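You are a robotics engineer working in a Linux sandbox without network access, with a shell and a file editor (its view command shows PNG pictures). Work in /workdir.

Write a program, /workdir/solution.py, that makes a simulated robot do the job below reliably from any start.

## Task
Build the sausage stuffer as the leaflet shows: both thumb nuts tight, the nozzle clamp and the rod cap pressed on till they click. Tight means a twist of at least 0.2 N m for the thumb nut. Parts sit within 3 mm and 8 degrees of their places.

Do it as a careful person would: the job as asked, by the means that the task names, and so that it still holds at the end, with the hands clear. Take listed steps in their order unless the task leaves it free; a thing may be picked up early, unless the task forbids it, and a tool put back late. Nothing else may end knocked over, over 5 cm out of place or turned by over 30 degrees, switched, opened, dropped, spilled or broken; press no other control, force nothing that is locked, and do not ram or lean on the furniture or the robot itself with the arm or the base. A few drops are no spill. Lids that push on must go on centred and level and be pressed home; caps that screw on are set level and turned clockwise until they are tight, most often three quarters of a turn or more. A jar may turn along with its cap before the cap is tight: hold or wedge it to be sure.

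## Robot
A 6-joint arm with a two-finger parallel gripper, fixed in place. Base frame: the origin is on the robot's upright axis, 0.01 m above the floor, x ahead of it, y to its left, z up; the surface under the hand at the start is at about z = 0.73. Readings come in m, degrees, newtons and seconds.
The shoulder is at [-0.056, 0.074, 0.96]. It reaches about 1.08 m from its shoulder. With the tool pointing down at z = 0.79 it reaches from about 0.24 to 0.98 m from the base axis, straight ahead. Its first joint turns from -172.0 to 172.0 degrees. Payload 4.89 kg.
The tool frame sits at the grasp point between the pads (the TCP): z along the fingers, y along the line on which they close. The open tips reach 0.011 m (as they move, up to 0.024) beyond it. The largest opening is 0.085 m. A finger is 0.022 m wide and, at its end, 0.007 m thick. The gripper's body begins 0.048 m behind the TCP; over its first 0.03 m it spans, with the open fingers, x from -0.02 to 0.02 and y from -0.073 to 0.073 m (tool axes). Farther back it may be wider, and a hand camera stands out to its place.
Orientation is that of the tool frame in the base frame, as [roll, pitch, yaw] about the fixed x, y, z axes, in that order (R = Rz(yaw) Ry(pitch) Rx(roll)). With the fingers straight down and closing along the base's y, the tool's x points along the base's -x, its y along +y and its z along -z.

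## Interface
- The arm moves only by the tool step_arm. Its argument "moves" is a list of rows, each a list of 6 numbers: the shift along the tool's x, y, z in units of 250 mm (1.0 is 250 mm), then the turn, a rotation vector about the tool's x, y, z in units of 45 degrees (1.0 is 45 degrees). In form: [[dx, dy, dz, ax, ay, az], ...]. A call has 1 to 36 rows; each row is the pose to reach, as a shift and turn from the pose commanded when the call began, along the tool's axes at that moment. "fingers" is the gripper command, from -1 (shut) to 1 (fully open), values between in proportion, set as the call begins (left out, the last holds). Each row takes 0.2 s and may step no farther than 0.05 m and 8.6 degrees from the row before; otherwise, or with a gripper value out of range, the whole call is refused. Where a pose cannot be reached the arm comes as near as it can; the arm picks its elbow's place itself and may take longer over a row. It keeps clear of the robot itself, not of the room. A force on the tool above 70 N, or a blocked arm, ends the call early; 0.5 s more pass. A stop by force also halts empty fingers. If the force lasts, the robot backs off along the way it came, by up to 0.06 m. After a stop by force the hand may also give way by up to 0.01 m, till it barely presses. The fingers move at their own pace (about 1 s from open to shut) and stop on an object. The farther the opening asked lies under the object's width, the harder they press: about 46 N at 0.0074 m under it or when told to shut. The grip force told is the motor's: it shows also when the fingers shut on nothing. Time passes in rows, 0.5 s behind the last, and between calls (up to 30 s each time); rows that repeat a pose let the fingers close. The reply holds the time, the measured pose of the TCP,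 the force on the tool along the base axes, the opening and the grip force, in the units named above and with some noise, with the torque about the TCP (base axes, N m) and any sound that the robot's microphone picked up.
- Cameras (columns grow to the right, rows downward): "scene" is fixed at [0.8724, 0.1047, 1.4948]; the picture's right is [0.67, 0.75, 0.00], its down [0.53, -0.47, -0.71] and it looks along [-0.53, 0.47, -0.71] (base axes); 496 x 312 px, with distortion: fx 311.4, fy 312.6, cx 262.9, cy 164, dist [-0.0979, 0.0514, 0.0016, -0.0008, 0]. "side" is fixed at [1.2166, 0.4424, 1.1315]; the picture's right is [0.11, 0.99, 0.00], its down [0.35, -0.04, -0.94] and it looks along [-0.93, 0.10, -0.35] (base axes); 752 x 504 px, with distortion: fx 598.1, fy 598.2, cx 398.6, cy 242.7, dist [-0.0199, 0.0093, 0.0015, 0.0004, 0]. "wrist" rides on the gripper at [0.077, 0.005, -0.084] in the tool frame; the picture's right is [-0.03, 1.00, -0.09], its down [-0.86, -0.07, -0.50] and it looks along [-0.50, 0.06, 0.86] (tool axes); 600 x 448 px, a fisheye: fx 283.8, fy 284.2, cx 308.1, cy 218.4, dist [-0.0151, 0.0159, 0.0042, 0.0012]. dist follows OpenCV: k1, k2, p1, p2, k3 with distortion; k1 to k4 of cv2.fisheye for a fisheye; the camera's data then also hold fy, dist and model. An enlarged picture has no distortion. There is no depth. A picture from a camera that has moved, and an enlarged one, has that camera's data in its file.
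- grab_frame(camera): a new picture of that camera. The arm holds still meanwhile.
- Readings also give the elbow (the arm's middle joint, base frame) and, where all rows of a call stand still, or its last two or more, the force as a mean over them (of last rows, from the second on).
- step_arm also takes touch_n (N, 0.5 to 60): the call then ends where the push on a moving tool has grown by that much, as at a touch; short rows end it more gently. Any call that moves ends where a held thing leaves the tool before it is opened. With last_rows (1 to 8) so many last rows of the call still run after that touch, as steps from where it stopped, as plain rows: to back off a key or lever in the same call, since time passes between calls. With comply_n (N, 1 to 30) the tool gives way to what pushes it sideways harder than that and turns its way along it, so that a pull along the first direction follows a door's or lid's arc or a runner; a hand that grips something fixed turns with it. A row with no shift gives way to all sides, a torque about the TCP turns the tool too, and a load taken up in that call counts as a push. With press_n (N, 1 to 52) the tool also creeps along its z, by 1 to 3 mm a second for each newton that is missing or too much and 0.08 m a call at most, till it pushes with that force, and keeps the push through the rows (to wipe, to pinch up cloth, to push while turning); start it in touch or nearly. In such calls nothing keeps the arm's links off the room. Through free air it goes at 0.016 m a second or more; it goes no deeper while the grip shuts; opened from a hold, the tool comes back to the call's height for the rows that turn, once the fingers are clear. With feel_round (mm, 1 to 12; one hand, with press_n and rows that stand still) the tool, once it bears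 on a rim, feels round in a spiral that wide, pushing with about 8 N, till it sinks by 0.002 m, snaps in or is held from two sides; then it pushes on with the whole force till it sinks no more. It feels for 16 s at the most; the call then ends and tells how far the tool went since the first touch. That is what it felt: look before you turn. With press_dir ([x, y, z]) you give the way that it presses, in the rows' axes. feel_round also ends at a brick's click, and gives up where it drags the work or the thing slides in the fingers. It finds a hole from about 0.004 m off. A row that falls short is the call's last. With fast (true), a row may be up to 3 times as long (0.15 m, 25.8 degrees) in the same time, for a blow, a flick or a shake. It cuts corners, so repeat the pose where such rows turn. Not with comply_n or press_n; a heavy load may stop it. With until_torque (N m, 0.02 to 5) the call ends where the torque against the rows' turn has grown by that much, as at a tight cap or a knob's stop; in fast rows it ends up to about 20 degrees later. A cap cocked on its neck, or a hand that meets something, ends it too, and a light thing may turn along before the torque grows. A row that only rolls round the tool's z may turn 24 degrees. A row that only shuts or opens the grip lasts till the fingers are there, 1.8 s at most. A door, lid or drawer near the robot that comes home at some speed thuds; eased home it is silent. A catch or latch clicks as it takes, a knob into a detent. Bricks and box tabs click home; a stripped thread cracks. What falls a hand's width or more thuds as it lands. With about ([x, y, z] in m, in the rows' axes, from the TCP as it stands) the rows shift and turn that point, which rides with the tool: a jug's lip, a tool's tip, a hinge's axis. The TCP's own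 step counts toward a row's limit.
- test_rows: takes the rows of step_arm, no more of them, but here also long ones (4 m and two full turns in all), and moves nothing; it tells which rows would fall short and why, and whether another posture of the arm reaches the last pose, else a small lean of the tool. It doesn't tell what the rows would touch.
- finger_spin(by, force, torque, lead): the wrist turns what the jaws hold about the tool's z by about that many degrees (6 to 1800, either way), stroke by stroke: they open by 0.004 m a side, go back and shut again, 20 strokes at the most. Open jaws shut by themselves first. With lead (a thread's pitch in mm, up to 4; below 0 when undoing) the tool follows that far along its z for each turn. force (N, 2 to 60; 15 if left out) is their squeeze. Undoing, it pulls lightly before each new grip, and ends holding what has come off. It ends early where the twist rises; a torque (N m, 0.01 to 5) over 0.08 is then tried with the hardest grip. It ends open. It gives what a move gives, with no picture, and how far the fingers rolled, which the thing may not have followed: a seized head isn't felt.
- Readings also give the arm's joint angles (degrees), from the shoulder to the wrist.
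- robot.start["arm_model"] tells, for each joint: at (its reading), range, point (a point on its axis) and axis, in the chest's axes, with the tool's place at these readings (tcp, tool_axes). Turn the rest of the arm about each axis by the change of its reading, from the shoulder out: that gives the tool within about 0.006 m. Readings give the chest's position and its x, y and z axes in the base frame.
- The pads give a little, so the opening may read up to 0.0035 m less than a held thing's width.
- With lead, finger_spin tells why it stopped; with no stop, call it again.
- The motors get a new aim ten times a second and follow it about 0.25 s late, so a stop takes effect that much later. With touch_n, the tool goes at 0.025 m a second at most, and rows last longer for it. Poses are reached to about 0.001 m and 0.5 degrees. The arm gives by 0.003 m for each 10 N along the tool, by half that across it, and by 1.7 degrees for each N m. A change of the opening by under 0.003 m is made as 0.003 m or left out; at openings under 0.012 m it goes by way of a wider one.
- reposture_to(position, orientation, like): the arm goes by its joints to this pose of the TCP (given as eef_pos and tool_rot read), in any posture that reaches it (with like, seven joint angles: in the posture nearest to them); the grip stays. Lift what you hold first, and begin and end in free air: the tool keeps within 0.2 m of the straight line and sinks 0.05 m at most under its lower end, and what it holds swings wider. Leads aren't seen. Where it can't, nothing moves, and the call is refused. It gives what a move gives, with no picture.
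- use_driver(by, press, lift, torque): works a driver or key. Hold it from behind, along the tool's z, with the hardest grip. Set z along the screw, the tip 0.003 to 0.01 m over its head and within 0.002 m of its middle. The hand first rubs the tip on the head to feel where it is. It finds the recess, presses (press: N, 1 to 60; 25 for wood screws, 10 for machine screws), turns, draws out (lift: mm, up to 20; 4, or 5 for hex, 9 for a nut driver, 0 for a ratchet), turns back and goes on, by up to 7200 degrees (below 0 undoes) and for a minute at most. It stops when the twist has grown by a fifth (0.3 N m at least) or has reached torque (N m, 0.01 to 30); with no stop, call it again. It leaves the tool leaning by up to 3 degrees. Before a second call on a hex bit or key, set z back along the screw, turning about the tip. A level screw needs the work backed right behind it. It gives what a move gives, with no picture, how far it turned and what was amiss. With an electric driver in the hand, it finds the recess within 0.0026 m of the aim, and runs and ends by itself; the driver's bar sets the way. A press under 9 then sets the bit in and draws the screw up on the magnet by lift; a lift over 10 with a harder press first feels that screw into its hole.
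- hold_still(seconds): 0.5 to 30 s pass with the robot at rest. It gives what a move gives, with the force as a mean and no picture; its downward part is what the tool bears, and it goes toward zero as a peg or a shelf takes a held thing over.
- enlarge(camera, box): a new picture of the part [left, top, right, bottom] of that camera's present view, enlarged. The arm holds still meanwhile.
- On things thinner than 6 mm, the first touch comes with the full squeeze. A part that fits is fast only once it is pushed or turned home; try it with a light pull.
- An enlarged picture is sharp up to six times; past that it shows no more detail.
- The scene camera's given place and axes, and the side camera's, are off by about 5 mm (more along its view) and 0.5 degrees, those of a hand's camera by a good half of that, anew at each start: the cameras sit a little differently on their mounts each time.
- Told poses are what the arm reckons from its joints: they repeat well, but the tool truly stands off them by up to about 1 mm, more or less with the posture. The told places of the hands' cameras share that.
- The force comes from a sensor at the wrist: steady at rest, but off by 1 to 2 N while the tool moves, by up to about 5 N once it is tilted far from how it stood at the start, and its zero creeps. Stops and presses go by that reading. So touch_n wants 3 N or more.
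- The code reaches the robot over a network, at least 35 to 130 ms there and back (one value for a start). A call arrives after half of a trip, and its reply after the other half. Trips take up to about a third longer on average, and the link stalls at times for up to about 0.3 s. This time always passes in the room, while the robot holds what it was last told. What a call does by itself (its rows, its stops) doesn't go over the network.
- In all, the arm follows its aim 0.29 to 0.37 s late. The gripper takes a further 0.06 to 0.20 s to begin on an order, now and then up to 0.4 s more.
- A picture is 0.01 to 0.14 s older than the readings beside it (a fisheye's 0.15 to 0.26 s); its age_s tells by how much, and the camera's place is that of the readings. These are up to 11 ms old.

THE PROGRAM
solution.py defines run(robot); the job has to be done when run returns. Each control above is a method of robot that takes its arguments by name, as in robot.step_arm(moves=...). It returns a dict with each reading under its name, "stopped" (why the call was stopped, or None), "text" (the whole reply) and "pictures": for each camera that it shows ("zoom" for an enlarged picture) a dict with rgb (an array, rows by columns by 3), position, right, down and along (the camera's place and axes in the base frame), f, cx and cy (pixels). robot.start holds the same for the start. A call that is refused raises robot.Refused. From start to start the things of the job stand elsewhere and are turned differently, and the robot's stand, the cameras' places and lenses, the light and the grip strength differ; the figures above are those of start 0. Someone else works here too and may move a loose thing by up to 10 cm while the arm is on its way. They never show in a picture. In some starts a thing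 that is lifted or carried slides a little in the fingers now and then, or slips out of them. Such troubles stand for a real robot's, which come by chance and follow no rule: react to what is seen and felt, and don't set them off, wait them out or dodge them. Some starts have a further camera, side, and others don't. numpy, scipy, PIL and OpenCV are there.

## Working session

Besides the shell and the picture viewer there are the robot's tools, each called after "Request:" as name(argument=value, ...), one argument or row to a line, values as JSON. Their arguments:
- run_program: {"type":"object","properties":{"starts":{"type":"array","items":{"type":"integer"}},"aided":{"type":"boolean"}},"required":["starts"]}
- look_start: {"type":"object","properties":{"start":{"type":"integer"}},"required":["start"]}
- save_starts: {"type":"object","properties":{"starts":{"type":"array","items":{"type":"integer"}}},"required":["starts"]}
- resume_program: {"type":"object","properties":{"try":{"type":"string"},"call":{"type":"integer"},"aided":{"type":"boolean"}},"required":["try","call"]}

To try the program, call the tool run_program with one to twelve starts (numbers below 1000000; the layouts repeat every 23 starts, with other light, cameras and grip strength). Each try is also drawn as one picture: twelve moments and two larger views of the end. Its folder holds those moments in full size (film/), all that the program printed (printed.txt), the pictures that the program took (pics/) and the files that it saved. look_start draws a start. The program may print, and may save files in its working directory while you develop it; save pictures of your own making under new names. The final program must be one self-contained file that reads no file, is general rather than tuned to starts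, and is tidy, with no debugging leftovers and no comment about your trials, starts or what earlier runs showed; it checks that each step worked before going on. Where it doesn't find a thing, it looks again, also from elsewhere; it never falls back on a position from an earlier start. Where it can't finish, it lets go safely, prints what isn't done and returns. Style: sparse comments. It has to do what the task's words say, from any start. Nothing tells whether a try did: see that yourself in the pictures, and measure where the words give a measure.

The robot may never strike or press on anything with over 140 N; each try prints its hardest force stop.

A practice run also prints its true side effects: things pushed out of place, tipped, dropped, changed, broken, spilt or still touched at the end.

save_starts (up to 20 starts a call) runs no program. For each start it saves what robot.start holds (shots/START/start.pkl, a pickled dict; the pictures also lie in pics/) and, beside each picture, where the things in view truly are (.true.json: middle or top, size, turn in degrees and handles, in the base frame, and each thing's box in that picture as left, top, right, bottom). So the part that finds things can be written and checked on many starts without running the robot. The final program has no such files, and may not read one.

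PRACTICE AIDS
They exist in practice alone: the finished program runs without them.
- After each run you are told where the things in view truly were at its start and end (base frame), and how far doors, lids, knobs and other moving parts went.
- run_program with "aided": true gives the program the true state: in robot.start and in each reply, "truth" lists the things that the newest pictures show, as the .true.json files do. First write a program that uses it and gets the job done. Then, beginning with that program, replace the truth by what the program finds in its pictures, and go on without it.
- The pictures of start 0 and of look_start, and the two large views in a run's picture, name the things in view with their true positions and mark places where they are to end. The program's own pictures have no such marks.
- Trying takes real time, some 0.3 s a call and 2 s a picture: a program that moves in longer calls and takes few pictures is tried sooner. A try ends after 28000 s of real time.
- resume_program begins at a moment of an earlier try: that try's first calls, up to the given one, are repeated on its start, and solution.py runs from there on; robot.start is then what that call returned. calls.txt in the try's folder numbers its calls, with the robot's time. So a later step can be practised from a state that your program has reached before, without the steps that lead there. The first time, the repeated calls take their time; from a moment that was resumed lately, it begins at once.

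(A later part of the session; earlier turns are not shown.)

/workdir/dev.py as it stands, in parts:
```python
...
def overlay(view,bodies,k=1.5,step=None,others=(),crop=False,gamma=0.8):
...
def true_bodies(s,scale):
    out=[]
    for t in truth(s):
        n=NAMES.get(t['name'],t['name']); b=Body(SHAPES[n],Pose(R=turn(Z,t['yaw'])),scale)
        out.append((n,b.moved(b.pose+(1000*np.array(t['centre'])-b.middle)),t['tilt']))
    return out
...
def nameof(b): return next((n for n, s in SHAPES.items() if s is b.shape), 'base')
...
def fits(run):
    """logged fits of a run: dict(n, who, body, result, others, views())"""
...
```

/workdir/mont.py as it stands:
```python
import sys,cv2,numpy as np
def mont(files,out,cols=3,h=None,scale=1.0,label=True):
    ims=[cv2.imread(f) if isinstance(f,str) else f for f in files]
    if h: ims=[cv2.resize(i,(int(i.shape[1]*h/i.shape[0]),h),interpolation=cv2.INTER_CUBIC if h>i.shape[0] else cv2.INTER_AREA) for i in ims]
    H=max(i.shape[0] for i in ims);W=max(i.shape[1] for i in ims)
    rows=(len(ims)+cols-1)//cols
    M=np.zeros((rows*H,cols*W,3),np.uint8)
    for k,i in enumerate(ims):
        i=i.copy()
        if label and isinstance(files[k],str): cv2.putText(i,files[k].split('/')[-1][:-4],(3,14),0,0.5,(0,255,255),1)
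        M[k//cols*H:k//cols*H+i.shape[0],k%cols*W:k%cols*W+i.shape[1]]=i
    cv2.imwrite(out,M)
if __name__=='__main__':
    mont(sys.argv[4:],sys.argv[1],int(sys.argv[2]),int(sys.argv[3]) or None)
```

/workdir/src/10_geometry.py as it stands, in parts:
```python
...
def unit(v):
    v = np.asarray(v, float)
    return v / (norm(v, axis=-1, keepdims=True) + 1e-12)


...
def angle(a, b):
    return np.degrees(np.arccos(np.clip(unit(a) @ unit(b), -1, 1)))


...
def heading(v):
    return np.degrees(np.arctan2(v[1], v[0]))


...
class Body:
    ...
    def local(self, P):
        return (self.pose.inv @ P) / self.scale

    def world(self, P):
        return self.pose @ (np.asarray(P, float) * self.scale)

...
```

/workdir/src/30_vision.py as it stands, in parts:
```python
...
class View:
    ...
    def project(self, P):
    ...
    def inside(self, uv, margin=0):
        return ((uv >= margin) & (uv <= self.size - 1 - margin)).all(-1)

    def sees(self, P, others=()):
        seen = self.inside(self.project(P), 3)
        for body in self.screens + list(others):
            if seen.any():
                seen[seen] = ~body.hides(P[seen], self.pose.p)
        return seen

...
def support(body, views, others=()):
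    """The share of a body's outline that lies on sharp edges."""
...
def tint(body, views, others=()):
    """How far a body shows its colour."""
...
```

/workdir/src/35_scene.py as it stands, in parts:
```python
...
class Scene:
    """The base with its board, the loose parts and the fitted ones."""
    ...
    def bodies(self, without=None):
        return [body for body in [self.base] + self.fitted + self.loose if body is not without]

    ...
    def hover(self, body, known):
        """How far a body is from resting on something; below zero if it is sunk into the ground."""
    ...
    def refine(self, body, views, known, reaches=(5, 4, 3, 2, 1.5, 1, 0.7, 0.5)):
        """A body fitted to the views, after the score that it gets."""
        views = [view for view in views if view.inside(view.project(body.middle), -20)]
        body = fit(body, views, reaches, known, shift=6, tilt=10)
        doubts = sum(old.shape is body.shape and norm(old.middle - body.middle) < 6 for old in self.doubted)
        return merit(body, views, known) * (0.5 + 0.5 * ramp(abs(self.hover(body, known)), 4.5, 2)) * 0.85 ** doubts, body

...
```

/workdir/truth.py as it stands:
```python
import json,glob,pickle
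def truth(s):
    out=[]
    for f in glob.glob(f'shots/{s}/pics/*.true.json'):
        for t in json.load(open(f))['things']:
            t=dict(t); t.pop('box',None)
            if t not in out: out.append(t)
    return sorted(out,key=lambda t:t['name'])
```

```bash
cd /workdir && cat x_dev.py x_try.py dev.py build.py lg.py sl t_search.py t_plan.py; ls runs
```

```text
import pickle, sys, time, re, traceback
np.set_printoptions(precision=2, suppress=True, linewidth=200)
T0 = time.time(); LOGN = [0]; PICN = [0]
def nameof(b): return next((n for n, s in SHAPES.items() if s is b.shape), 'base')
def overlay(view, bodies, others=()):
    im = (255 * (view.rgb[..., ::-1] / 255.) ** .7).astype('uint8')
    for b in bodies:
        P, T, rim = b.outline(view.pose.p, 7 * view.grain(b.middle)); s = view.sees(P, others)
        for u, r in zip(view.project(P[s]), rim[s]):
            cv2.circle(im, (int(u[0] * 16), int(u[1] * 16)), 12, (255, 255, 0) if r else (0, 255, 0), -1, cv2.LINE_AA, 4)
    return im
class Spy:
    def __init__(s, r): s.r = r; s.start = r.start; s.Refused = r.Refused
    def __getattr__(s, n):
        f = getattr(s.r, n)
        def g(**k):
            o = f(**k); LOGN[0] += 1
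            if n in ('enlarge', 'test_rows', 'grab_frame'):
                for p in o.get('pictures', {}).values(): p['n'] = LOGN[0]; p['k'] = PICN[0]; PICN[0] += n == 'enlarge'
                return o
            extra = {a: b for a, b in o.items() if a not in ('clock', 'eef_pos', 'tool_rot', 'contact_force', 'wrist_torque', 'gripper_width', 'grasp_force', 'joint angles', 'elbow', 'chest position', 'chest axes', 'text', 'pictures', 'mean force', 'truth') and b is not None and 'joints allow' not in a and 'stopped in' not in a}
            opts = {a: (round(b, 2) if isinstance(b, float) else b) for a, b in k.items() if a not in ('moves', 'press_dir')}
            print(f"  #{LOGN[0]} t{o['clock']:.0f} {n if n != 'step_arm' else len(k['moves'])} {opts or ''} p{np.round(1000 * np.array(o['eef_pos']), 1)} F{np.round(o.get('mean force', o['contact_force']), 1)} T{np.round(o['wrist_torque'], 2)} w{1000 * o['gripper_width']:.1f} g{o['grasp_force']:.0f} {re.sub('the force on the tool changed by as much.*?got', 'TOUCH', str(extra)) if extra else ''}")
            return o
        return g
PICS = []
_picture = Arm.picture
def picture(self, *a):
    v = _picture(self, *a)
    if v: PICS.append(v); del PICS[:-6]
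    return v
Arm.picture = picture
def note(who, body, b, n0, others, R=np.eye(3)):
    views = [v for v in PICS if v.data['n'] > n0]; ok = b is not None; b = b or body
    print(f"SEE {who} {nameof(b)} {'' if ok else 'FAILED'}{[v.data['n'] for v in views]} at {b.middle.round(1)} d{((b.middle - body.middle) @ R).round(1)} rot{(turn_vector(b.pose.R @ body.pose.R.T) @ R).round(1)} tilt {angle(b.pose.axis, Z):.1f} sup {support(b, views, others):.2f} tint {tint(b, views, others):.2f}")
    with open('fits.pkl', 'ab') as f: pickle.dump(dict(n=LOGN[0], who=who, body=pack(body), result=pack(b), others=[pack(o) for o in others], meta=[meta(v) for v in views]), f)
    for v in views: cv2.imwrite(f"o{v.data['n']:04d}_{who}_{nameof(b).replace(' ', '')}.jpg", overlay(v, [b], others))
def meta(v): return dict(k=v.data['k'], mount=((v.told.inv @ v.pose).p, (v.told.inv @ v.pose).R), white=v.white, tool=(v.tool.p, v.tool.R), w=2 * v.screens[0].shape.solids[1].lo[1])
def wrap(cls, name):
    def deco(f):
        old = getattr(cls, name); setattr(cls, name, lambda self, *a, **k: f(old, self, *a, **k))
    return deco
@wrap(Lookout, 'inspect')
def _(old, self, part):
    n = LOGN[0]; r = old(self, part); note('inspect', part, r, n, self.scene.bodies(r)); return r
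@wrap(Lookout, 'look_over')
def _(old, self, goal, *a, **k):
    n = LOGN[0]; r = old(self, goal, *a, **k); note('over', goal, r, n, self.scene.bodies(goal)); return r
@wrap(Builder, 'see_load')
def _(old, self, *a, **k):
    n, h, r = LOGN[0], self.held, None
    try: out = old(self, *a, **k); r = self.held; return out
    finally: note('load', h, r, n, self.scene.bodies(), self.arm.pose.R)
@wrap(Builder, 'sink')
def _(old, self, goal, *a, **k):
    r = old(self, goal, *a, **k); print(f'SINK {r} h {self.height(goal):.1f}'); return r
@wrap(Scene, 'search')
def _(old, self, shape, count, views, tiles, *a, **k):
    t = time.time(); known = self.bodies(); r = old(self, shape, count, views, tiles, *a, **k); dummy = Body(shape, Pose(), self.scale)
    print('SEARCH', nameof(dummy), count, len(views), len(tiles), [(round(float(v), 2), self.base.local(b.middle).round().tolist(), round(angle(b.pose.axis, Z))) for b, v in r.items()], f'{time.time() - t:.0f}s')
    with open('fits.pkl', 'ab') as f: pickle.dump(dict(n=LOGN[0], who='search', body=pack(dummy), result=pack(next(iter(r), dummy)), others=[pack(o) for o in known], meta=[meta(v) for v in views]), f)
    return r
_plan = Room.plan
def plan(self, part, *a, **k):
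    t = time.time(); p = _plan(self, part, *a, **k)
    if p: print(f'PLAN {nameof(part)} c{p.cost:.1f} g{p.grasp.cost:.1f} tilt {np.degrees(np.arctan2(p.grasp.tool.axis[0], -p.grasp.tool.axis[2])):.0f} tip {p.grasp.tool @ [0, 0, tip_depth(p.grasp.width)]} w {p.grasp.width:.1f} op {p.opening - p.grasp.width:.0f} {time.time() - t:.1f}s')
    else: print('PLAN none', nameof(part), f'{time.time() - t:.1f}s')
    return p
Room.plan = plan
def pack(b): return (nameof(b), b.pose.p.tolist(), b.pose.R.tolist(), float(b.scale))
def unpack(t): return Body(SHAPES.get(t[0], BASE), Pose(t[1], np.array(t[2])), t[3])
def state(B):
    a = B.arm
    return dict(n=LOGN[0], base=pack(B.scene.base), loose=[pack(b) for b in B.scene.loose], fitted=[pack(b) for b in B.scene.fitted], mount=(a.mount.p.tolist(), a.mount.R.tolist()), white=np.array(a.white).tolist(), aim=(a.aim.p.tolist(), a.aim.R.tolist()))

def restore(B, S):
    B.scene = Scene(unpack(S['base'])); B.scene.loose = [unpack(t) for t in S['loose']]; B.scene.fitted = [unpack(t) for t in S['fitted']]
    B.arm.mount = Pose(S['mount'][0], np.array(S['mount'][1])); B.arm.white = np.array(S['white']); LOGN[0] = S['n']
STATE = None

def run(robot):
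    sys.stdout = open("log.txt", "w", buffering=1)
    try:
        if STATE and 'wrist' not in robot.start['pictures']:
            robot.start['pictures'].update(robot.grab_frame(camera='wrist')['pictures']); STATE['n'] += 1
        B = Builder(Spy(robot))
        if STATE: restore(B, STATE); B.arm.move(B.arm.aim, rest=3)
        else:
            B.calibrate(B.find_base())
            B.take_stock()
        for k, step in list(enumerate(STEPS))[len(B.scene.fitted):]:
            print('STEP', k, step.name, f'real {time.time() - T0:.0f}'); pickle.dump(state(B), open(f'state{k}.pkl', 'wb'))
            B.fit_part(step)
    except Exception: print(traceback.format_exc())
import glob,pickle,sys,time
for _f in sorted(glob.glob('/workdir/src/*.py')): exec(compile(open(_f).read(),_f,'exec'))
from mont import mont
np.set_printoptions(precision=2,suppress=True,linewidth=160)
def overlay(view,bodies,k=1.5,step=None,others=(),crop=False,gamma=0.8):
    im=(255*(view.rgb[...,::-1]/255.)**gamma).astype('uint8')
    im=cv2.resize(im,None,fx=k,fy=k,interpolation=cv2.INTER_CUBIC); U=[]
    for b in bodies:
        P,T,rim=b.outline(view.pose.p,step or 6*view.grain(b.pose.p))
        s=view.sees(P,others)
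        for u,r in zip((view.project(P[s])+.5)*k-.5,rim[s]):
            cv2.circle(im,(int(u[0]*16),int(u[1]*16)),12,(255,255,0) if r else (0,255,0),-1,cv2.LINE_AA,4); U.append(u)
    if crop and U:
        U=np.array(U);c=(U.min(0)+U.max(0))/2;h=(U.max(0)-U.min(0)).max()*0.6+8
        im=cv2.resize(cv2.getRectSubPix(im,(int(2*h),int(2*h)),tuple(map(float,c))),(crop,crop),interpolation=cv2.INTER_AREA)
    elif crop: im=cv2.resize(im,(crop,crop))
    return im
def key(q): return tuple(q.at.p)+(tuple(q.cut.ravel()) if isinstance(q,Lathe) else (*q.lo,*q.hi,q.rounding,q.holes))
def dimfit(make,dims,pose,views,scale=1.0,free='xyz',mount=None,reaches=(2,1.5,1,.7,.5,.4,.4),fixed=(),loose=0.3,prior=1.0):
    """fit named dims + pose (+ mount) + per view shift"""
    names=[k for k in dims if k not in fixed]; dims=dict(dims); d0=dict(dims); nv=len(views); shifts=np.zeros((nv,3))
    for reach in reaches:
        rows=[];res=[];W=[]
        for i,v in enumerate(views):
            if mount is not None: v.pose=v.told@mount
            b=Body(Shape(make(**dims)),pose+shifts[i],scale); step=4*v.grain(pose.p)
            P,T,rim=b.outline(v.pose.p,step); s=v.sees(P); P,T,rim=P[s],T[s],rim[s]
            if len(P)<5: continue
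            g,o,w=match_edges(v,P,T,max(reach,1.5*v.grain(pose.p)))
            J=np.zeros((len(P),len(names)+12+3*nv))
            from scipy.spatial import cKDTree
            for j,n in enumerate(names):
                S2=[q for q,o_ in zip(make(**{**dims,n:dims[n]+0.01}),b.shape.solids) if key(q)!=key(o_)]
                P2=[b.world(q.at@e[0]) for q in S2 for e in q.outline(q.at.inv@b.local(v.pose.p),step,True)]
                if not P2: continue
                P2=np.concatenate(P2)
                if not len(P2): continue
                dd,ii=cKDTree(P2).query(P); J[:,j]=np.where(dd<0.04,((P2[ii]-P)*g).sum(1)/0.01,0)
            m=len(names)
            J[:,m:m+3]=g; J[:,m+3:m+6]=np.cross(P-pose.p,g)
            J[:,m+6:m+9]=-g@v.pose.R; J[:,m+9:m+12]=-np.cross(P-v.pose.p,g)@v.pose.R
            J[:,m+12+3*i:m+15+3*i]=g
            rows.append(J);res.append(o);W.append(w*np.where(rim,1,.5)/(1+(o/(0.4*reach))**2)/(0.3**2+v.grain(pose.p)**2))
        J=np.vstack(rows);o=np.concatenate(res);w=np.concatenate(W)
        sig=np.r_[[prior]*m,[100 if c in free else 1e-5 for c in 'xyz'],[1 if c in free else 1e-7 for c in 'abc'],[5 if mount is not None else 1e-5]*3,[.02 if mount is not None else 1e-7]*3,[loose]*(3*nv)]
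        cur=np.r_[[dims[n]-d0[n] for n in names],np.zeros(12),shifts.ravel()]
        x=np.linalg.solve(J.T@(J*w[:,None])+np.diag(1/sig**2),J.T@(w*o)-cur/sig**2)
        for j,n in enumerate(names): dims[n]+=x[j]
        pose=Pose(pose.p+x[m:m+3],spin(x[m+3:m+6])@pose.R)
        if mount is not None: mount=mount@Pose(x[m+6:m+9],spin(x[m+9:m+12]))
        shifts+=x[m+12:].reshape(-1,3)
    return {k:round(float(v),2) for k,v in dims.items()},pose,mount,shifts,np.sqrt((w*o*o).sum()/w.sum())
def load(s,tags=None,run=None):
    run=run or ('runs/008_start0' if s==0 else f'runs/009_start{s}')
    d=pickle.load(open(run+'/views.pkl','rb'))
    if '/008' in run or '/009' in run: d['base'],d['mount']=pickle.load(open(f'cal{s}.pkl','rb'))
    mount=Pose(*d['mount']); out=[]
    for e in d['views']:
        if tags and e['tag'] not in tags: continue
        v=View(e['cam'],mount); v.tool=Pose(*e['tool']); v.tag=e['tag']; v.q=e['q']
        v.screens=[Body(Shape(finger_blocks(e['w'])+PALM[:1]),v.tool)]; out.append(v)
    return out,Body(BASE,Pose(*d['base'][:2]),d['base'][2]),mount
from truth import truth
NAMES={'barrel gasket':'gasket','stuffer piston':'piston','piston seal':'seal','piston disc':'disc','steel barrel':'barrel','spacer sleeve':'sleeve','stuffer yoke':'yoke','guide bush':'bush','steel washer':'washer','rubber buffer':'buffer'}
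def true_bodies(s,scale):
    out=[]
    for t in truth(s):
        n=NAMES.get(t['name'],t['name']); b=Body(SHAPES[n],Pose(R=turn(Z,t['yaw'])),scale)
        out.append((n,b.moved(b.pose+(1000*np.array(t['centre'])-b.middle)),t['tilt']))
    return out
def offline(s):
    class R_: pass
    r=R_(); r.start=pickle.load(open(f'shots/{s}/start.pkl','rb')); arm=Arm(r)
    (p,R,sc),m=pickle.load(open(f'cal{s}.pkl','rb')); scene=Scene(Body(BASE,Pose(p,turn(Z,heading(R[:,0]))),sc))
    scene.loose=[Body(SHAPES[n],Pose(p,R),sc) for n,p,R in pickle.load(open(f'parts{s}.pkl','rb'))]
    return arm,scene
import json,os
def nameof(b): return next((n for n, s in SHAPES.items() if s is b.shape), 'base')
def unpack(t): return Body(SHAPES.get(t[0], BASE), Pose(t[1], np.array(t[2])), t[3])
def pic(path,mount=None,white=150.):
    d=json.load(open(path[:-4]+'.json')); d['rgb']=cv2.imread(path)[...,::-1].copy(); return View(d,mount,white)
def fits(run):
    """logged fits of a run: dict(n, who, body, result, others, views())"""
    pics=sorted(glob.glob(f'runs/{run}/pics/*zoom.png'),key=lambda f:int(os.path.basename(f).split('_')[0])); out=[]
    with open(f'runs/{run}/fits.pkl','rb') as f:
        while True:
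            try: e=pickle.load(f)
            except EOFError: break
            def views(e=e):
                vs=[]
                for m in e['meta']:
                    v=pic(pics[m['k']],Pose(*m['mount']),m['white']); v.tool=Pose(*m['tool']); v.screens=[Body(Shape(finger_blocks(m['w'])+PALM[:1]),v.tool)]; vs.append(v)
                return vs
            out.append(dict(n=e['n'],who=e['who'],body=unpack(e['body']),result=unpack(e['result']),others=[unpack(t) for t in e['others']],views=views))
    return out
import glob,sys
extra=sys.argv[1:]
open('solution.py','w').write(''.join(open(f).read() for f in sorted(glob.glob('src/*.py'))+extra))
"""lg.py RUNPREFIX : compact anomalies per run"""
import sys,glob,re
for d in sorted(glob.glob(f'runs/{sys.argv[1]}*'),key=lambda d:int(d.split('start')[1])):
    L=open(d+'/log.txt').read().split('\n'); step=''; out=[]; t=''; n=''
    for l in L:
        m=re.match(r'  #(\d+) t(\d+)',l)
        if m:
            n,t=m.groups()
            if ('stopped' in l and 'TOUCH' not in l and 'finger_spin' not in l and 'left the tool' not in l) or 'out of reach' in l or 'thud' in l or 'crack' in l: out.append(f'[{step}#{n}] '+l[l.rindex('{'):][:90])
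        elif l.startswith('STEP'): step=l.split()[1]; real=l.split()[-1]
        elif l.startswith('SEE'):
            sup=float(l.split('sup ')[1].split()[0]); dd=[float(x) for x in re.search(r' d\[(.*?)\]',l)[1].split()]; rr=[float(x) for x in re.search(r'rot\[(.*?)\]',l)[1].split()]
            if 'load gasket' not in l and ('FAILED' in l or sup<0.5 or max(map(abs,dd))>(3.5 if 'inspect' in l else 2.2) or max(map(abs,rr[:2]))>(8 if 'inspect' in l else 4)): out.append(f'[{step}#{n}] '+re.sub(r' +',' ',re.sub(r'\[[\d, ]*\] at \[.*?\]','',l[4:])))
        elif l.startswith('PLAN'):
            if 'none' in l: out.append(f'[{step}#{n}] '+l)
        elif l.startswith('SINK'):
            if 'False' in l or float(l.split()[-1])<-2.5: out.append(f'[{step}#{n}] '+l)
        elif l.startswith('SEARCH'):
            if (step and ' 1 [' not in l) or '[]' in l and not step: out.append(f'[{step}#{n}] '+l.replace('.0,',',').replace('.0]',']'))
        elif l.strip() and not l.startswith(('    ','Traceback','INFO')): out.append(f'[{step}#{n}] '+l.strip()[:150])
    print(f'== {d[5:]} last step {step} t={t} real={real if step else 0}'); mx=int(sys.argv[2]) if len(sys.argv)>2 else 14
    print('\n'.join(out if len(out)<=mx else out[:mx-3]+[f'... {len(out)-mx} more']+out[-3:]))
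#!/bin/bash
awk -v a="#$2" -v b="#$(($3+1))" '$1==a{p=1} ($1 ~ /^#/ && substr($1,2)+0 >= substr(b,2)+0){exit} ($1 ~ /^#/ && substr($1,2)+0 >= substr(a,2)+0){p=1} p' runs/$1/log.txt | sed -E "s/ T\[[^]]*\]//; s/ +/ /g; s/'//g; s/stopped: .stopped in row [0-9]+: //; s/touch_n/tn/" | cut -c1-${4:-170}
from dev import *
def one(s):
    V,b,m=load(s,['find','base','survey']); sc=Scene(b); w=sc.white(V); V=[v for v in V if v.tag!='base']
    for v in V: v.white=w
    T=true_bodies(s,b.scale); out=f'start {s}: '; t0=time.time()
    for n,sh in SHAPES.items():
        t=time.time(); c=2 if n in('sleeve','nut','washer') else 1
        A=sc.search(sh,c,V,sc.tiles(b.world([0,-40,0]),620)); L=[]
        for a,x in A.items():
            e=min([norm(a.middle-p.middle) for k,p,tl in T if k==n] or [0])
            if x<0.56 or e>2.5: L.append('%.2f e%.1f t%d h%.1f'%(x,e,angle(a.pose.axis,Z),sc.hover(a,sc.bodies(a)))+str(b.local(a.middle).round()))
        if L or len(A)<c: out+=f'{n[:6]}[{",".join(L)}{" MISSING" if len(A)<c else ""}] '
    return out+'%.0fs'%(time.time()-t0)
from multiprocessing import Pool
print('\n'.join(Pool(2).map(one,[int(a) for a in sys.argv[1:]])))
from dev import *
def one(s):
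    arm,scene=offline(s); out=f'start {s}: '
    for st in STEPS:
        t=time.time(); part=[b for b in scene.loose if b.shape is SHAPES[st.name]][0]; goal=scene.goal(st); rise=scene.rise(goal)
        room=Room(arm,scene,part); p=room.plan(part,[g+st.drop*scene.scale*Z for g in twins(goal,15,True)],rise+24,**({'tilts':[0]} if st.action=='screw' else {}))
        if p: out+=f'{st.name[:5]} c{p.cost:.1f} g{p.grasp.cost:.1f} t{np.degrees(np.arctan2(p.grasp.tool.axis[0],-p.grasp.tool.axis[2])):.0f} {time.time()-t:.0f}s| '
        else: out+=f'{st.name} NONE {time.time()-t:.0f}s| '
        scene.loose.remove(part); scene.fitted.append(goal)
    return out+'\n'
from multiprocessing import Pool
print(''.join(Pool(2).map(one,[int(a) for a in sys.argv[1:]])))
002_start0
003_start0
005_start0
006_start0
007_start0
008_start0
009_start1
009_start2
009_start3
009_start4
009_start5
009_start6
009_start7
010_start0
011_start0
012_start0
013_start0
014_start0
015_start0
016_start1
016_start2
016_start7
```

```bash
cd /workdir && grep -n "STEP" runs/016_start2/log.txt; awk '/STEP 13/,/STEP 14/' runs/016_start2/log.txt | cut -c1-330 | tail -32
```

```text
33:STEP 0 white nozzle real 169
60:STEP 1 clamp real 233
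106:STEP 2 gasket real 326
130:STEP 3 piston real 398
155:STEP 4 seal real 456
182:STEP 5 disc real 539
213:STEP 6 barrel real 630
242:STEP 7 sleeve real 700
267:STEP 8 sleeve real 770
293:STEP 9 yoke real 865
336:STEP 10 bush real 1057
365:STEP 11 washer real 1123
390:STEP 12 washer real 1203
415:STEP 13 nut real 1266
447:STEP 14 nut real 2268
479:STEP 15 buffer real 3212
  #419 t761 20  p[694.  540.4 850.5] F[-0.2  0.4 -0.3] T[-0.04 -0.02  0.02] w29.6 g0 
  #421 t765 14  p[779.5 420.2 863.2] F[ 0.   0.6 -0.3] T[-0.11  0.01  0.01] w29.6 g0 
SEE inspect nut [420, 422] at [718.3 454.9 749.3] d[ 0.3 -0.1 -0.1] rot[-1.6  0.3 -1.3] tilt 1.1 sup 0.65 tint 0.99
PLAN nut c2.7 g2.7 tilt 0 tip [0.   0.   4.09] w 28.3 op 16 0.2s
  #423 t766 1 {'fingers': 0.04} p[779.5 420.2 863.3] F[-0.1  0.6 -0.4] T[-0.13  0.06  0.02] w44.5 g0 
  #424 t770 14  p[718.4 455.5 792.5] F[ 0.   0.6 -0.3] T[-0.07  0.01  0.01] w44.5 g0 
  #426 t772 5 {'touch_n': 6.0} p[718.4 455.7 768.9] F[0.  0.3 0.2] T[-0.03  0.01  0.02] w44.5 g0 
  #427 t774 3 {'fingers': -1.0} p[718.4 455.8 769. ] F[-0.   0.2  0.2] T[0.   0.03 0.03] w28.9 g83 
  #428 t776 5 {'touch_n': 15} p[718.3 455.8 788.7] F[-0.2  0.3 -0.8] T[-0.05 -0.02  0.01] w28.9 g82 
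  #429 t780 19  p[548.7 543.7 965.4] F[ 0.   0.2 -0.3] T[-0.05  0.05  0.02] w28.9 g83 
SEE load nut [430] at [548.7 544.  945. ] d[-0.3  0.6  0.6] rot[-0.7  0.4 -0.1] tilt 1.1 sup 0.61 tint 0.98
  #431 t781 1  p[548.3 543.4 965.4] F[-0.3  0.2 -0.6] T[-0.03 -0.01 -0.01] w28.9 g83 
  #432 t783 4 {'touch_n': 6.0} p[548.7 543.3 946.6] F[0.1 0.5 0. ] T[-0.07  0.03  0.01] w28.9 g83 
  #433 t784 4  p[548.7 543.3 946.6] F[ 0.3  0.4 -0.1] T[-0.05  0.12  0.01] w28.9 g82 
SEE load nut [434] at [549.2 543.6 926.2] d[-0.1 -0.   0.1] rot[ 0.1 -0.1 -0. ] tilt 0.3 sup 0.68 tint 0.98
  #435 t785 1 {'touch_n': 6.0} p[548.7 543.3 946.6] F[ 0.4  0.6 -0.4] T[-0.09  0.07  0.01] w28.9 g83 
  #436 t787 4 {'touch_n': 7} p[548.3 542.7 938.5] F[-0.3 -0.7 -0.6] T[-0.06  0.03  0.02] w28.9 g83 
  #437 t789 9 {'touch_n': 7} p[548.  542.4 931.9] F[-0.3  0.5  0.4] T[-0.19 -0.02  0.02] w28.9 g83 {'stopped': "stopped in row 7: TOUCH"}
SINK True h 6.8
  #438 t859 finger_spin {'by': 1800, 'force': 15, 'torque': 0.3, 'lead': 1.25} p[548.1 542.  929.6] F[-0.2  0.7 -0.1] T[-0.12 -0.04  0.02] w42.9 g0 {'fingers rolled': 1050.0, 'strokes': 7}
height 4.483458663534861 clock: 858.7
  #439 t925 finger_spin {'by': 1800, 'force': 15, 'torque': 0.3, 'lead': 1.25} p[548.7 542.3 927. ] F[-0.2  0.6 -0.4] T[-0.11 -0.02  0.01] w41.4 g0 {'fingers rolled': 900.0, 'strokes': 6}
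height 1.8791894427317857 clock: 924.8
  #440 t962 finger_spin {'by': 1800, 'force': 15, 'torque': 0.3, 'lead': 1.25} p[548.3 541.8 926.2] F[ 0.2  0.8 -0.2] T[-0.08  0.06  0.  ] w41.4 g0 {'stopped': 'the twist at the wrist rose to the torque asked for', 'fingers rolled': 226.0, 'strokes': 4}
height 1.0865305813973691 clock: 962.2
  #441 t975 finger_spin {'by': 1800, 'force': 15, 'torque': 0.3, 'lead': 1.25} p[548.3 541.8 926.2] F[ 0.3  0.6 -0.1] T[-0.08  0.04  0.  ] w41.4 g0 {'stopped': 'the twist at the wrist rose to the torque asked for', 'fingers rolled': 0.0, 'strokes': 2}
height 1.0848196330839528 clock: 975.2
  #442 t977 3 {'fingers': 0.16} p[548.3 541.8 926.3] F[ 0.3  0.6 -0.1] T[-0.09  0.05 -0.01] w49.8 g0 
  #443 t978 3  p[548.3 542.2 936.2] F[ 0.   0.4 -0.6] T[-0.07  0.02 -0.01] w49.8 g0 
  #444 t980 7  p[548.2 541.7 966.3] F[ 0.2  0.6 -0.2] T[-0.07  0.04  0.  ] w49.8 g0 
SEE over nut [445] at [548.4 542.7 904.1] d[-0.4 -0.3 -0.6] rot[-0.5  0.4 -0. ] tilt 0.8 sup 0.78 tint 0.97
STEP 14 nut real 2268
```

```bash
cd /workdir && awk '/STEP 15/,0' runs/016_start2/log.txt | cut -c1-200 | head -24; awk '/STEP 0/,/STEP 2/' runs/016_start2/log.txt | cut -c1-200 | head -70
```

```text
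STEP 15 buffer real 3212
  #473 t1211 24  p[716.8 355.7 840.3] F[ 0.1  0.8 -0.1] T[-0.12  0.01  0.01] w49.8 g0 
  #475 t1214 14  p[591.1 420.6 840.6] F[0.1 0.6 0.2] T[-0.07  0.03 -0.02] w49.8 g0 
SEE inspect buffer [474, 476] at [632.8 342.4 740.1] d[0.3 0.1 0.4] rot[ 1.5  0.3 -3.9] tilt 0.2 sup 0.60 tint 0.96
PLAN buffer c4.2 g2.9 tilt 0 tip [0.  0.  3.7] w 26.9 op 16 4.4s
  #477 t1220 1 {'fingers': 0.01} p[591.1 420.6 840.6] F[0.4 0.5 0.2] T[-0.07  0.05 -0.01] w42.9 g0 
  #478 t1224 17  p[633.  342.7 780.8] F[ 0.5  0.9 -0. ] T[-0.12  0.08  0.01] w42.6 g0 
  #480 t1226 5 {'touch_n': 6.0} p[632.7 342.7 761.2] F[0.3 1.  0.1] T[-0.16  0.06  0.01] w42.6 g0 
  #481 t1228 3 {'fingers': -1.0} p[632.7 342.7 761.6] F[0.3 0.9 1. ] T[-0.12  0.02  0.01] w19.8 g83 
  #482 t1230 3 {'fingers': 0.01} p[632.6 342.3 760.6] F[0.3 1.  0.3] T[-0.16  0.05  0.02] w43.3 g0 
buffer: the fingers missed the part; trying again
  #483 t1232 7 {'touch_n': 25} p[633.  342.4 790.8] F[ 0.4  0.9 -0.5] T[-0.14  0.08 -0.02] w43.3 g0 
  #484 t1234 5  p[633.1 342.4 790.9] F[ 0.4  0.8 -0.7] T[-0.11  0.08 -0.01] w43.3 g0 
  #485 t1237 14  p[690.5 405.  841.2] F[-0.4  0.8  0.2] T[-0.12 -0.1   0.  ] w43.3 g0 
  #487 t1241 14  p[552.  378.4 841. ] F[0.1 0.9 0. ] T[-0.13  0.04 -0.03] w43.3 g0 
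SEE inspect buffer [486, 488] at [632.5 342.5 739.6] d[-0.3  0.1 -0.5] rot[ 0.  -0.  -1.6] tilt 0.1 sup 0.75 tint 0.96
PLAN buffer c3.8 g2.9 tilt 0 tip [0.  0.  3.7] w 26.9 op 16 3.7s
  #489 t1246 1 {'fingers': 0.01} p[552.  378.4 841. ] F[0.3 1.  0.1] T[-0.19  0.05 -0.04] w43.3 g0 
  #490 t1250 15  p[593.9 361.8 841.2] F[-0.6  0.6  0.2] T[-0.11 -0.09  0.  ] w43.3 g0 
  #491 t1255 21  p[632.2 342.5 781.1] F[ 0.5  1.  -0.5] T[-0.12  0.04  0.02] w43.3 g0 
  #493 t1256 5 {'touch_n': 6.0} p[633.1 342.  760.8] F[0.  1.2 0. ] T[-0.18  0.02  0.02] w43.3 g0 
  #494 t1259 3 {'fingers': -1.0} p[633.  342.  761.3] F[0.1 1.  0.7] T[-0.16  0.05  0.02] w20.1 g83 
  #495 t1261 3 {'fingers': 0.01} p[633.  341.9 760.3] F[0.2 0.9 0.3] T[-0.15  0.09  0.01] w43.3 g0 
buffer: the fingers missed the part; trying again
STEP 0 white nozzle real 169
  #54 t102 23  p[361.4 362.2 906.4] F[ 0.4  0.2 -0.3] T[ 0.03  0.   -0.01] w85.1 g0 
  #56 t105 14  p[283.6 501.3 905.8] F[0.1 0.3 0.2] T[ 0.    0.05 -0.01] w85.1 g0 
SEE inspect white nozzle [55, 57] at [279.9 405.4 780.1] d[ 0.3 -0.  -0.4] rot[-0.   0.   0.1] tilt 0.1 sup 0.67 tint 0.86
PLAN white nozzle c11.8 g3.5 tilt -70 tip [-3.76  0.   41.66] w 21.1 op 16 2.6s
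  #58 t110 1 {'fingers': -0.13} p[283.6 501.3 905.8] F[0.3 0.  0. ] T[ 0.01  0.02 -0.01] w37.6 g0 
  #59 t114 16  p[289.8 395.2 906.7] F[ 0.7 -0.1 -1.5] T[0.27 0.22 0.12] w37.6 g0 
  #60 t116 10  p[289.6 388.8 860.4] F[ 0.9 -0.1 -1.5] T[0.25 0.18 0.17] w37.6 g0 
  #62 t120 14 {'touch_n': 6.0} p[289.5 388.3 791.5] F[ 0.7 -0.4 -1.1] T[0.25 0.16 0.12] w37.6 g0 
  #63 t122 3 {'fingers': -1.0} p[289.5 388.3 791.5] F[ 0.5 -0.4 -0.7] T[0.21 0.15 0.11] w20.9 g82 
  #64 t124 5 {'touch_n': 15} p[289.6 388.2 811.6] F[ 0.6 -0.2 -2.2] T[0.35 0.23 0.11] w20.9 g83 
  #65 t128 17  p[382.8 418.6 902. ] F[ 0.8  0.2 -1.4] T[0.15 0.16 0.12] w20.9 g83 
  #66 t133 19  p[489.9 430.6 852.1] F[ 0.9 -0.1 -0.5] T[0.02 0.1  0.07] w20.9 g82 
SEE load white nozzle [67] at [488.4 442.1 832.7] d[-0.   0.2  0.6] rot[-0.1  0.  -0.4] tilt 89.8 sup 0.72 tint 0.72
  #68 t134 1  p[489.9 430.4 852.7] F[ 0.7 -0.1 -0.6] T[0.07 0.12 0.06] w20.9 g83 
  #69 t136 6 {'touch_n': 6.0} p[490.  430.5 823.6] F[ 0.3  0.3 -0.6] T[-0.01  0.06  0.05] w20.9 g83 
  #70 t137 4  p[489.9 430.5 823.7] F[ 0.2  0.3 -0.5] T[0.02 0.1  0.06] w20.9 g83 
SEE load white nozzle [71] at [488.5 441.7 804.3] d[ 0.2  0.  -0.1] rot[ 0.   0.1 -0.1] tilt 89.8 sup 0.63 tint 0.75
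  #72 t138 1 {'touch_n': 6.0} p[489.9 430.5 823.7] F[ 0.   0.2 -0.5] T[0.   0.03 0.05] w20.9 g82 
  #73 t140 4 {'touch_n': 7} p[489.9 430.3 816.4] F[ 0.5  0.5 -0.2] T[-0.03  0.09  0.06] w20.9 g83 
  #74 t142 5 {'touch_n': 7} p[489.8 430.6 791.3] F[ 0.5  0.  -0.4] T[0.03 0.11 0.06] w20.9 g83 
  #75 t143 4 {'touch_n': 7} p[490.3 430.5 787.7] F[ 0.7  0.3 -0.5] T[0.01 0.11 0.06] w20.9 g83 {'stopped': "stopped in row 4: TOUCH"}
SINK True h 0.4
  #76 t145 3 {'fingers': -0.32} p[490.3 430.5 787.7] F[ 0.7  0.3 -0.5] T[0.04 0.15 0.08] w29.6 g0 
  #77 t146 3  p[490.3 430.5 797.3] F[ 0.8  0.5 -0.8] T[0.   0.15 0.07] w29.6 g0 
  #78 t148 7  p[490.2 430.5 827.5] F[ 0.7  0.2 -1. ] T[0.03 0.14 0.07] w29.6 g0 
SEE over white nozzle [79] at [487.7 441.8 768.3] d[-0.9 -0.1  0.4] rot[-0.6 -0.1 -0.3] tilt 89.4 sup 0.77 tint 0.76
STEP 1 clamp real 233
  #80 t153 17  p[232.4 395.1 862.2] F[-0.4  0.4  0.3] T[-0.07 -0.04  0.  ] w29.6 g0 
  #82 t156 14  p[ 83.  382.8 861.8] F[-0.2  0.4  0.5] T[-0.1  -0.07  0.01] w29.6 g0 
SEE inspect clamp [81, 83] at [163.8 339.6 747.5] d[-0.2 -0.  -2.3] rot[ 2.7 -1.4  0.2] tilt 0.4 sup 0.77 tint 0.99
PLAN clamp c4.8 g3.2 tilt -10 tip [-1.58  0.    4.57] w 17.3 op 16 0.4s
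  #84 t158 1 {'fingers': -0.22} p[ 83.  382.8 861.8] F[-0.2  0.4  0.5] T[-0.07 -0.06  0.01] w33.4 g0 
  #85 t164 22  p[166.3 339.7 791.3] F[ 0.5  0.5 -0.1] T[-0.04  0.05  0.02] w33.4 g0 
  #87 t165 5 {'touch_n': 6.0} p[166.8 340.2 770. ] F[0.1 0.  0.2] T[0.01 0.01 0.01] w33.4 g0 
  #88 t168 3 {'fingers': -1.0} p[166.7 340.1 770. ] F[ 0.1 -0.2  0.2] T[0.01 0.   0.01] w17.1 g83 
  #89 t169 5 {'touch_n': 15} p[166.5 340.1 789.9] F[ 0.1  0.2 -0.5] T[-0.03  0.02 -0.02] w17.1 g83 
  #90 t175 23  p[489.2 469.5 847.2] F[ 0.2  0.1 -0.2] T[-0.06  0.01  0.02] w17.1 g83 
SEE load clamp [91] at [486.3 469.5 824.9] d[ 0.2  0.3 -0.2] rot[ 0.  -0.1 -0.2] tilt 0.1 sup 0.68 tint 0.98
  #92 t176 1  p[489.2 469.4 847.1] F[0.  0.1 0. ] T[-0.03  0.    0.02] w17.1 g83 
  #93 t177 4 {'touch_n': 6.0} p[489.3 469.7 827.5] F[0.2 0.1 0.1] T[-0.02  0.04  0.02] w17.1 g83 
  #94 t179 4  p[489.3 469.6 827.5] F[0.2 0.1 0.1] T[-0.01  0.01  0.02] w17.1 g83 
SEE load clamp [95] at [486.3 469.7 805.3] d[ 0.1  0.1 -0.1] rot[0.5 0.1 0. ] tilt 0.6 sup 0.57 tint 0.98
  #96 t180 1 {'touch_n': 6.0} p[489.3 469.6 827.5] F[ 0.4  0.3 -0.2] T[-0.04  0.06  0.03] w17.1 g83 
  #97 t182 5 {'touch_n': 7} p[489.5 469.3 819.4] F[ 0.5  0.3 -0.3] T[-0.04  0.08  0.02] w17.1 g83 
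  #98 t182 1 {'touch_n': 7} p[489.2 469.7 817.4] F[0.1 0.7 0.2] T[-0.02  0.05  0.03] w17.1 g83 
  #99 t184 4 {'touch_n': 7} p[489.6 469.8 815.5] F[-0.1  0.3  1.1] T[ 0.   -0.01  0.02] w17.1 g83 {'stopped': "stopped in row 4: TOUCH"}
  #100 t185 3 {'touch_n': 7} p[489.5 469.7 815.5] F[0.2 0.4 1.3] T[0.   0.02 0.03] w17.1 g83 {'stopped': "stopped in row 3: TOUCH"}
SINK False h 1.9
  #101 t187 3  p[489.5 469.6 815.5] F[0.1 0.4 1. ] T[-0.03  0.04  0.02] w17.1 g83 
SEE load clamp [102] at [486.5 469.9 793.2] d[-0.1 -0.1  0.1] rot[-0.1 -0.1  0. ] tilt 0.2 sup 0.68 tint 0.98
  #103 t188 3 {'touch_n': 6.0} p[488.5 470.1 826.6] F[ 0.3 -0.3 -0.4] T[ 0.06  0.05 -0.01] w17.1 g82 
  #104 t190 4  p[488.4 470.1 826.6] F[ 0.3  0.  -0.3] T[ 0.01  0.07 -0.01] w17.1 g83 
SEE load clamp [105] at [485.6 470.3 804.3] d[ 0.  0. -0.] rot[-0. -0. -0.] tilt 0.3 sup 0.50 tint 0.98
  #106 t191 1 {'touch_n': 6.0} p[488.9 469.  827.7] F[ 0.3  0.6 -0.2] T[-0.09  0.05  0.01] w17.1 g83 
  #107 t192 5 {'touch_n': 7} p[489.3 469.6 819.4] F[-0.3  1.5  0.4] T[ 0.07 -0.01  0.03] w17.1 g83 
  #108 t193 1 {'touch_n': 7} p[489.5 469.5 817.5] F[0.4 0.4 0. ] T[0.07 0.06 0.02] w17.1 g82 
  #109 t195 4 {'touch_n': 7} p[489.2 469.9 815.5] F[0.2 0.4 0.5] T[0.05 0.01 0.01] w17.1 g83 {'stopped': "stopped in row 4: TOUCH"}
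  #110 t196 3 {'touch_n': 7} p[489.4 470.  815.4] F[0.  0.3 1.3] T[ 0.03 -0.03  0.02] w17.1 g82 {'stopped': "stopped in row 3: TOUCH"}
SINK False h 1.7
  #111 t197 3  p[489.4 470.  815.4] F[0.  0.2 0.7] T[0.01 0.03 0.01] w17.1 g83 
SEE load clamp [112] at [486.3 470.3 793.1] d[-0.   0.1  0.1] rot[-0.2 -0.1 -0.3] tilt 0.3 sup 0.59 tint 0.98
  #113 t205 6 {'press_n': 10, 'feel_round': 3} p[487.1 469.6 815.7] F[0.  1.6 7.4] T[-0.04  0.08  0.01] w17.1 g83 {'stopped': 'stopped in row 6: it sank and bears again, or is held from two sides; the
  #114 t207 6 {'press_n': 2} p[487.6 469.6 815.6] F[-0.3 -0.1  1.6] T[-0.08  0.12  0.02] w17.1 g82 
  #115 t208 3 {'touch_n': 7} p[487.8 469.5 815.3] F[0.1 0.1 1.4] T[-0.02  0.09 -0.01] w17.1 g83 {'stopped': "stopped in row 3: TOUCH"}
SINK True h 1.6
  #116 t210 8 {'press_n': 10} p[487.9 469.6 815.1] F[-1.5 -0.9  9. ] T[-0.08  0.18  0.01] w17.1 g83 
  #117 t213 8 {'press_n': 20} p[487.4 469.7 814.1] F[-4.5 -4.  17.8] T[-0.14  0.31  0.02] w17.1 g83 {'heard': 'snap'}
  #118 t215 6 {'press_n': 2} p[487.4 469.6 814.2] F[-0.2 -0.3  4.2] T[-0.1   0.2   0.02] w17.1 g82 
  #119 t216 3 {'fingers': -0.41} p[487.1 469.3 813.1] F[ 0.4  0.  -0. ] T[0.04 0.05 0.  ] w25.5 g0 
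```

```bash
cd /workdir && ls runs/016_start2 | grep -v "^o0\|^state"; export OMP_NUM_THREADS=1 OPENBLAS_NUM_THREADS=1; cat > t.py <<'E'
from dev import *
for run in ['014_start0','016_start1','016_start2']:
    F=fits(run); prev=None; out=[]
    for e in F:
        if e['who']=='load' and prev and prev['who']!='load' and nameof(e['body'])!='gasket':
            V=e['views']()
            if not V: continue
            v=V[0]; d=e['result'].middle-e['body'].middle; s=unit(e['body'].middle-v.pose.p); y=v.tool.R[:,1]; a=unit(np.cross(y,s))
            out.append(f"{nameof(e['body'])[:6]} {d@s:.1f}/{d@a:.1f}/{d@y:.1f}")
        prev=e
    print(run,' | '.join(out))
E
python3 t.py
```

```text
calls.txt
film
film.png
fits.pkl
log.txt
pics
printed.txt
solution.py
014_start0 
016_start1 white  -0.3/-0.2/-0.1 | white  -0.4/-0.0/0.0 | white  0.1/0.3/-0.3 | clamp 0.7/-0.1/-0.4 | piston -0.8/-0.0/0.2 | piston -0.7/0.2/-0.5 | piston -1.1/0.3/-0.2
016_start2 white  0.5/0.4/0.2 | clamp -0.2/0.0/0.3 | piston -1.0/0.4/0.4 | seal 0.6/-1.7/0.9 | disc -0.4/0.6/0.0 | barrel -0.5/0.7/1.9 | sleeve 0.3/-0.1/0.3 | sleeve 0.5/0.4/0.1 | yoke 0.1/0.2/-0.0 | bush -0.1/-0.3/0.4 | washer -0.5/0.3/0.0 | washer 0.0/-0.0/0.4 | nut 0.7/0.1/0.6 | nut 0.5/0.0/0.3
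```

```bash
cd /workdir && export OMP_NUM_THREADS=1 OPENBLAS_NUM_THREADS=1; cat > t.py <<'E'
from dev import *
for run in ['016_start1','016_start2','016_start7']:
    F=fits(run); e=F[0]; V=e['views'](); base=e['others'][0]
    print(run,len(V),base.pose.p.round(),round(heading(base.pose.R[:,0])),'robot at',base.local(np.array([-56,74,960.])).round())
    print(sorted({tuple(base.local(v.pose.p).round(-1).astype(int).tolist()) for v in V}))
    for y in range(180,-261,-55):
        P=base.world([(x,y,20) for x in range(-440,441,40)]); print(y,''.join(str(min(9,c)) for c in sum(v.sees(P,[base]).astype(int) for v in V)))
E
python3 t.py; grep SEARCH runs/016_start1/log.txt | head -19 | cut -c1-150
```

```text
016_start1 26 [564. 499. 746.] -1 robot at [-646. -451.  225.]
[(-310, -60, 430), (-300, -140, 440), (-170, -210, 420), (0, -210, 430), (110, -50, 430), (140, -130, 380), (210, -210, 430)]
180 21122345534544444554333
125 21123446665444789766533
70 34344456885556999787798
15 44446676650005799989988
-40 44446896678097779998999
-95 24446777789999999999987
-150 22236556777898897998666
-205 22234555445777888889965
-260 11222453333576458888975
016_start2 25 [480. 536. 741.] 5 robot at [-601. -426.  227.]
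[(-300, -140, 440), (-300, -70, 420), (-170, -210, 420), (0, -210, 420), (110, -50, 420), (140, -130, 380), (210, -210, 420)]
180 11122344334333334444333
125 22123444455444679645533
70 34344456774545799775588
15 44446676550004699879988
-40 44446886657086669997999
-95 24446767789999999999987
-150 22236556676797897789666
-205 22234455335777788889765
-260 11123453333576458888976
016_start7 25 [611. 572. 746.] -4 robot at [-647. -556.  219.]
[(-350, -240, 420), (-300, -60, 420), (-160, -210, 420), (10, -220, 420), (40, -120, 370), (120, -260, 370), (150, -140, 370)]
180 21122455514434455755463
125 32123455234455748765776
70 43334677564558798779987
15 44456786650001799899988
-40 44446897778088789999999
-95 24446767758899999999999
-150 22223655465779998999998
-205 11224454345566678889976
-260 11112333333554447776766
SEARCH yoke 1 26 43 [(0.71, [256.0, -47.0, 14.0], 0)] 29s
SEARCH gasket 1 26 43 [(0.73, [-181.0, 58.0, 12.0], 0)] 3s
SEARCH seal 1 26 43 [(0.69, [287.0, 60.0, 13.0], 0)] 5s
SEARCH piston 1 26 43 [(0.55, [171.0, 75.0, 83.0], 0)] 4s
SEARCH barrel 1 26 43 [] 45s
SEARCH disc 1 26 43 [(0.57, [-309.0, -34.0, 8.0], 2)] 3s
SEARCH blue nozzle 1 26 43 [(0.71, [-230.0, -166.0, 41.0], 0)] 1s
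SEARCH white nozzle 1 26 43 [(0.62, [-300.0, -179.0, 41.0], 0)] 2s
SEARCH yellow nozzle 1 26 43 [(0.66, [-233.0, -223.0, 33.0], 0)] 1s
SEARCH palm grip 1 26 43 [(0.47, [-225.0, -63.0, 10.0], 1)] 34s
SEARCH sleeve 2 26 43 [(0.73, [379.0, -104.0, 29.0], 0), (0.7, [-47.0, -224.0, 30.0], 0)] 1s
SEARCH clamp 1 26 43 [(0.7, [-116.0, -196.0, 8.0], 1)] 7s
SEARCH buffer 1 26 43 [(0.7, [343.0, -153.0, 8.0], 1)] 1s
SEARCH bush 1 26 43 [(0.69, [5.0, -178.0, 12.0], 1)] 1s
SEARCH nut 2 26 43 [(0.69, [275.0, -172.0, 9.0], 1), (0.65, [277.0, -222.0, 0.0], 0)] 2s
SEARCH cap 1 26 43 [(0.72, [287.0, -117.0, 10.0], 3)] 4s
SEARCH washer 2 26 43 [(0.64, [190.0, -162.0, 11.0], 7), (0.4, [-304.0, 208.0, 4.0], 88)] 27s
SEARCH barrel 1 26 43 [(0.5, [-341.0, 139.0, 44.0], 5)] 5s
SEARCH white nozzle 1 26 43 [(0.39, [-2.0, -101.0, 36.0], 124)] 78s
```

```bash
cd /workdir && export OMP_NUM_THREADS=1 OPENBLAS_NUM_THREADS=1; cat > t.py <<'E'
from dev import *
F=fits('016_start1'); e=F[16]; V=e['views'](); base=e['others'][0]; sc=Scene(base); sc.loose=[b for b in e['others'][1:] if nameof(b)!='palm grip']
ims=[]
for n,b,t in true_bodies(1,base.scale):
    if n in('palm grip','washer','barrel'):
        s,r=sc.refine(b,V,sc.bodies()); vs=[v for v in V if v.inside(v.project(r.middle),-20)]
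        print(n,base.local(b.middle).round(),t,'score %.2f sup %.2f tint %.2f hover %.1f'%(s,support(r,vs,sc.bodies()),tint(r,vs,sc.bodies()),sc.hover(r,sc.bodies())),base.local(r.middle).round(),round(angle(r.pose.axis,Z)))
        ims+=([overlay(v,[r],crop=260) for v in vs]+[np.zeros((260,260,3),'uint8')]*4)[:4]
cv2.imwrite('v/a.png',np.vstack([np.hstack(ims[i:i+4]) for i in range(0,len(ims),4)]))
E
python3 t.py
```

```text
palm grip [-225.  -64.    9.] 0 score 0.47 sup 0.47 tint 0.99 hover 0.6 [-225.  -63.   10.] 1
barrel [-341.  138.   44.] 7 score 0.52 sup 0.52 tint 0.88 hover -0.0 [-341.  138.   45.] 5
washer [ 135. -162.   10.] 0 score 0.62 sup 0.62 tint 0.94 hover 1.9 [ 135. -162.   11.] 2
washer [ 189. -163.   10.] 0 score 0.65 sup 0.65 tint 0.95 hover 1.0 [ 190. -162.   11.] 5
```

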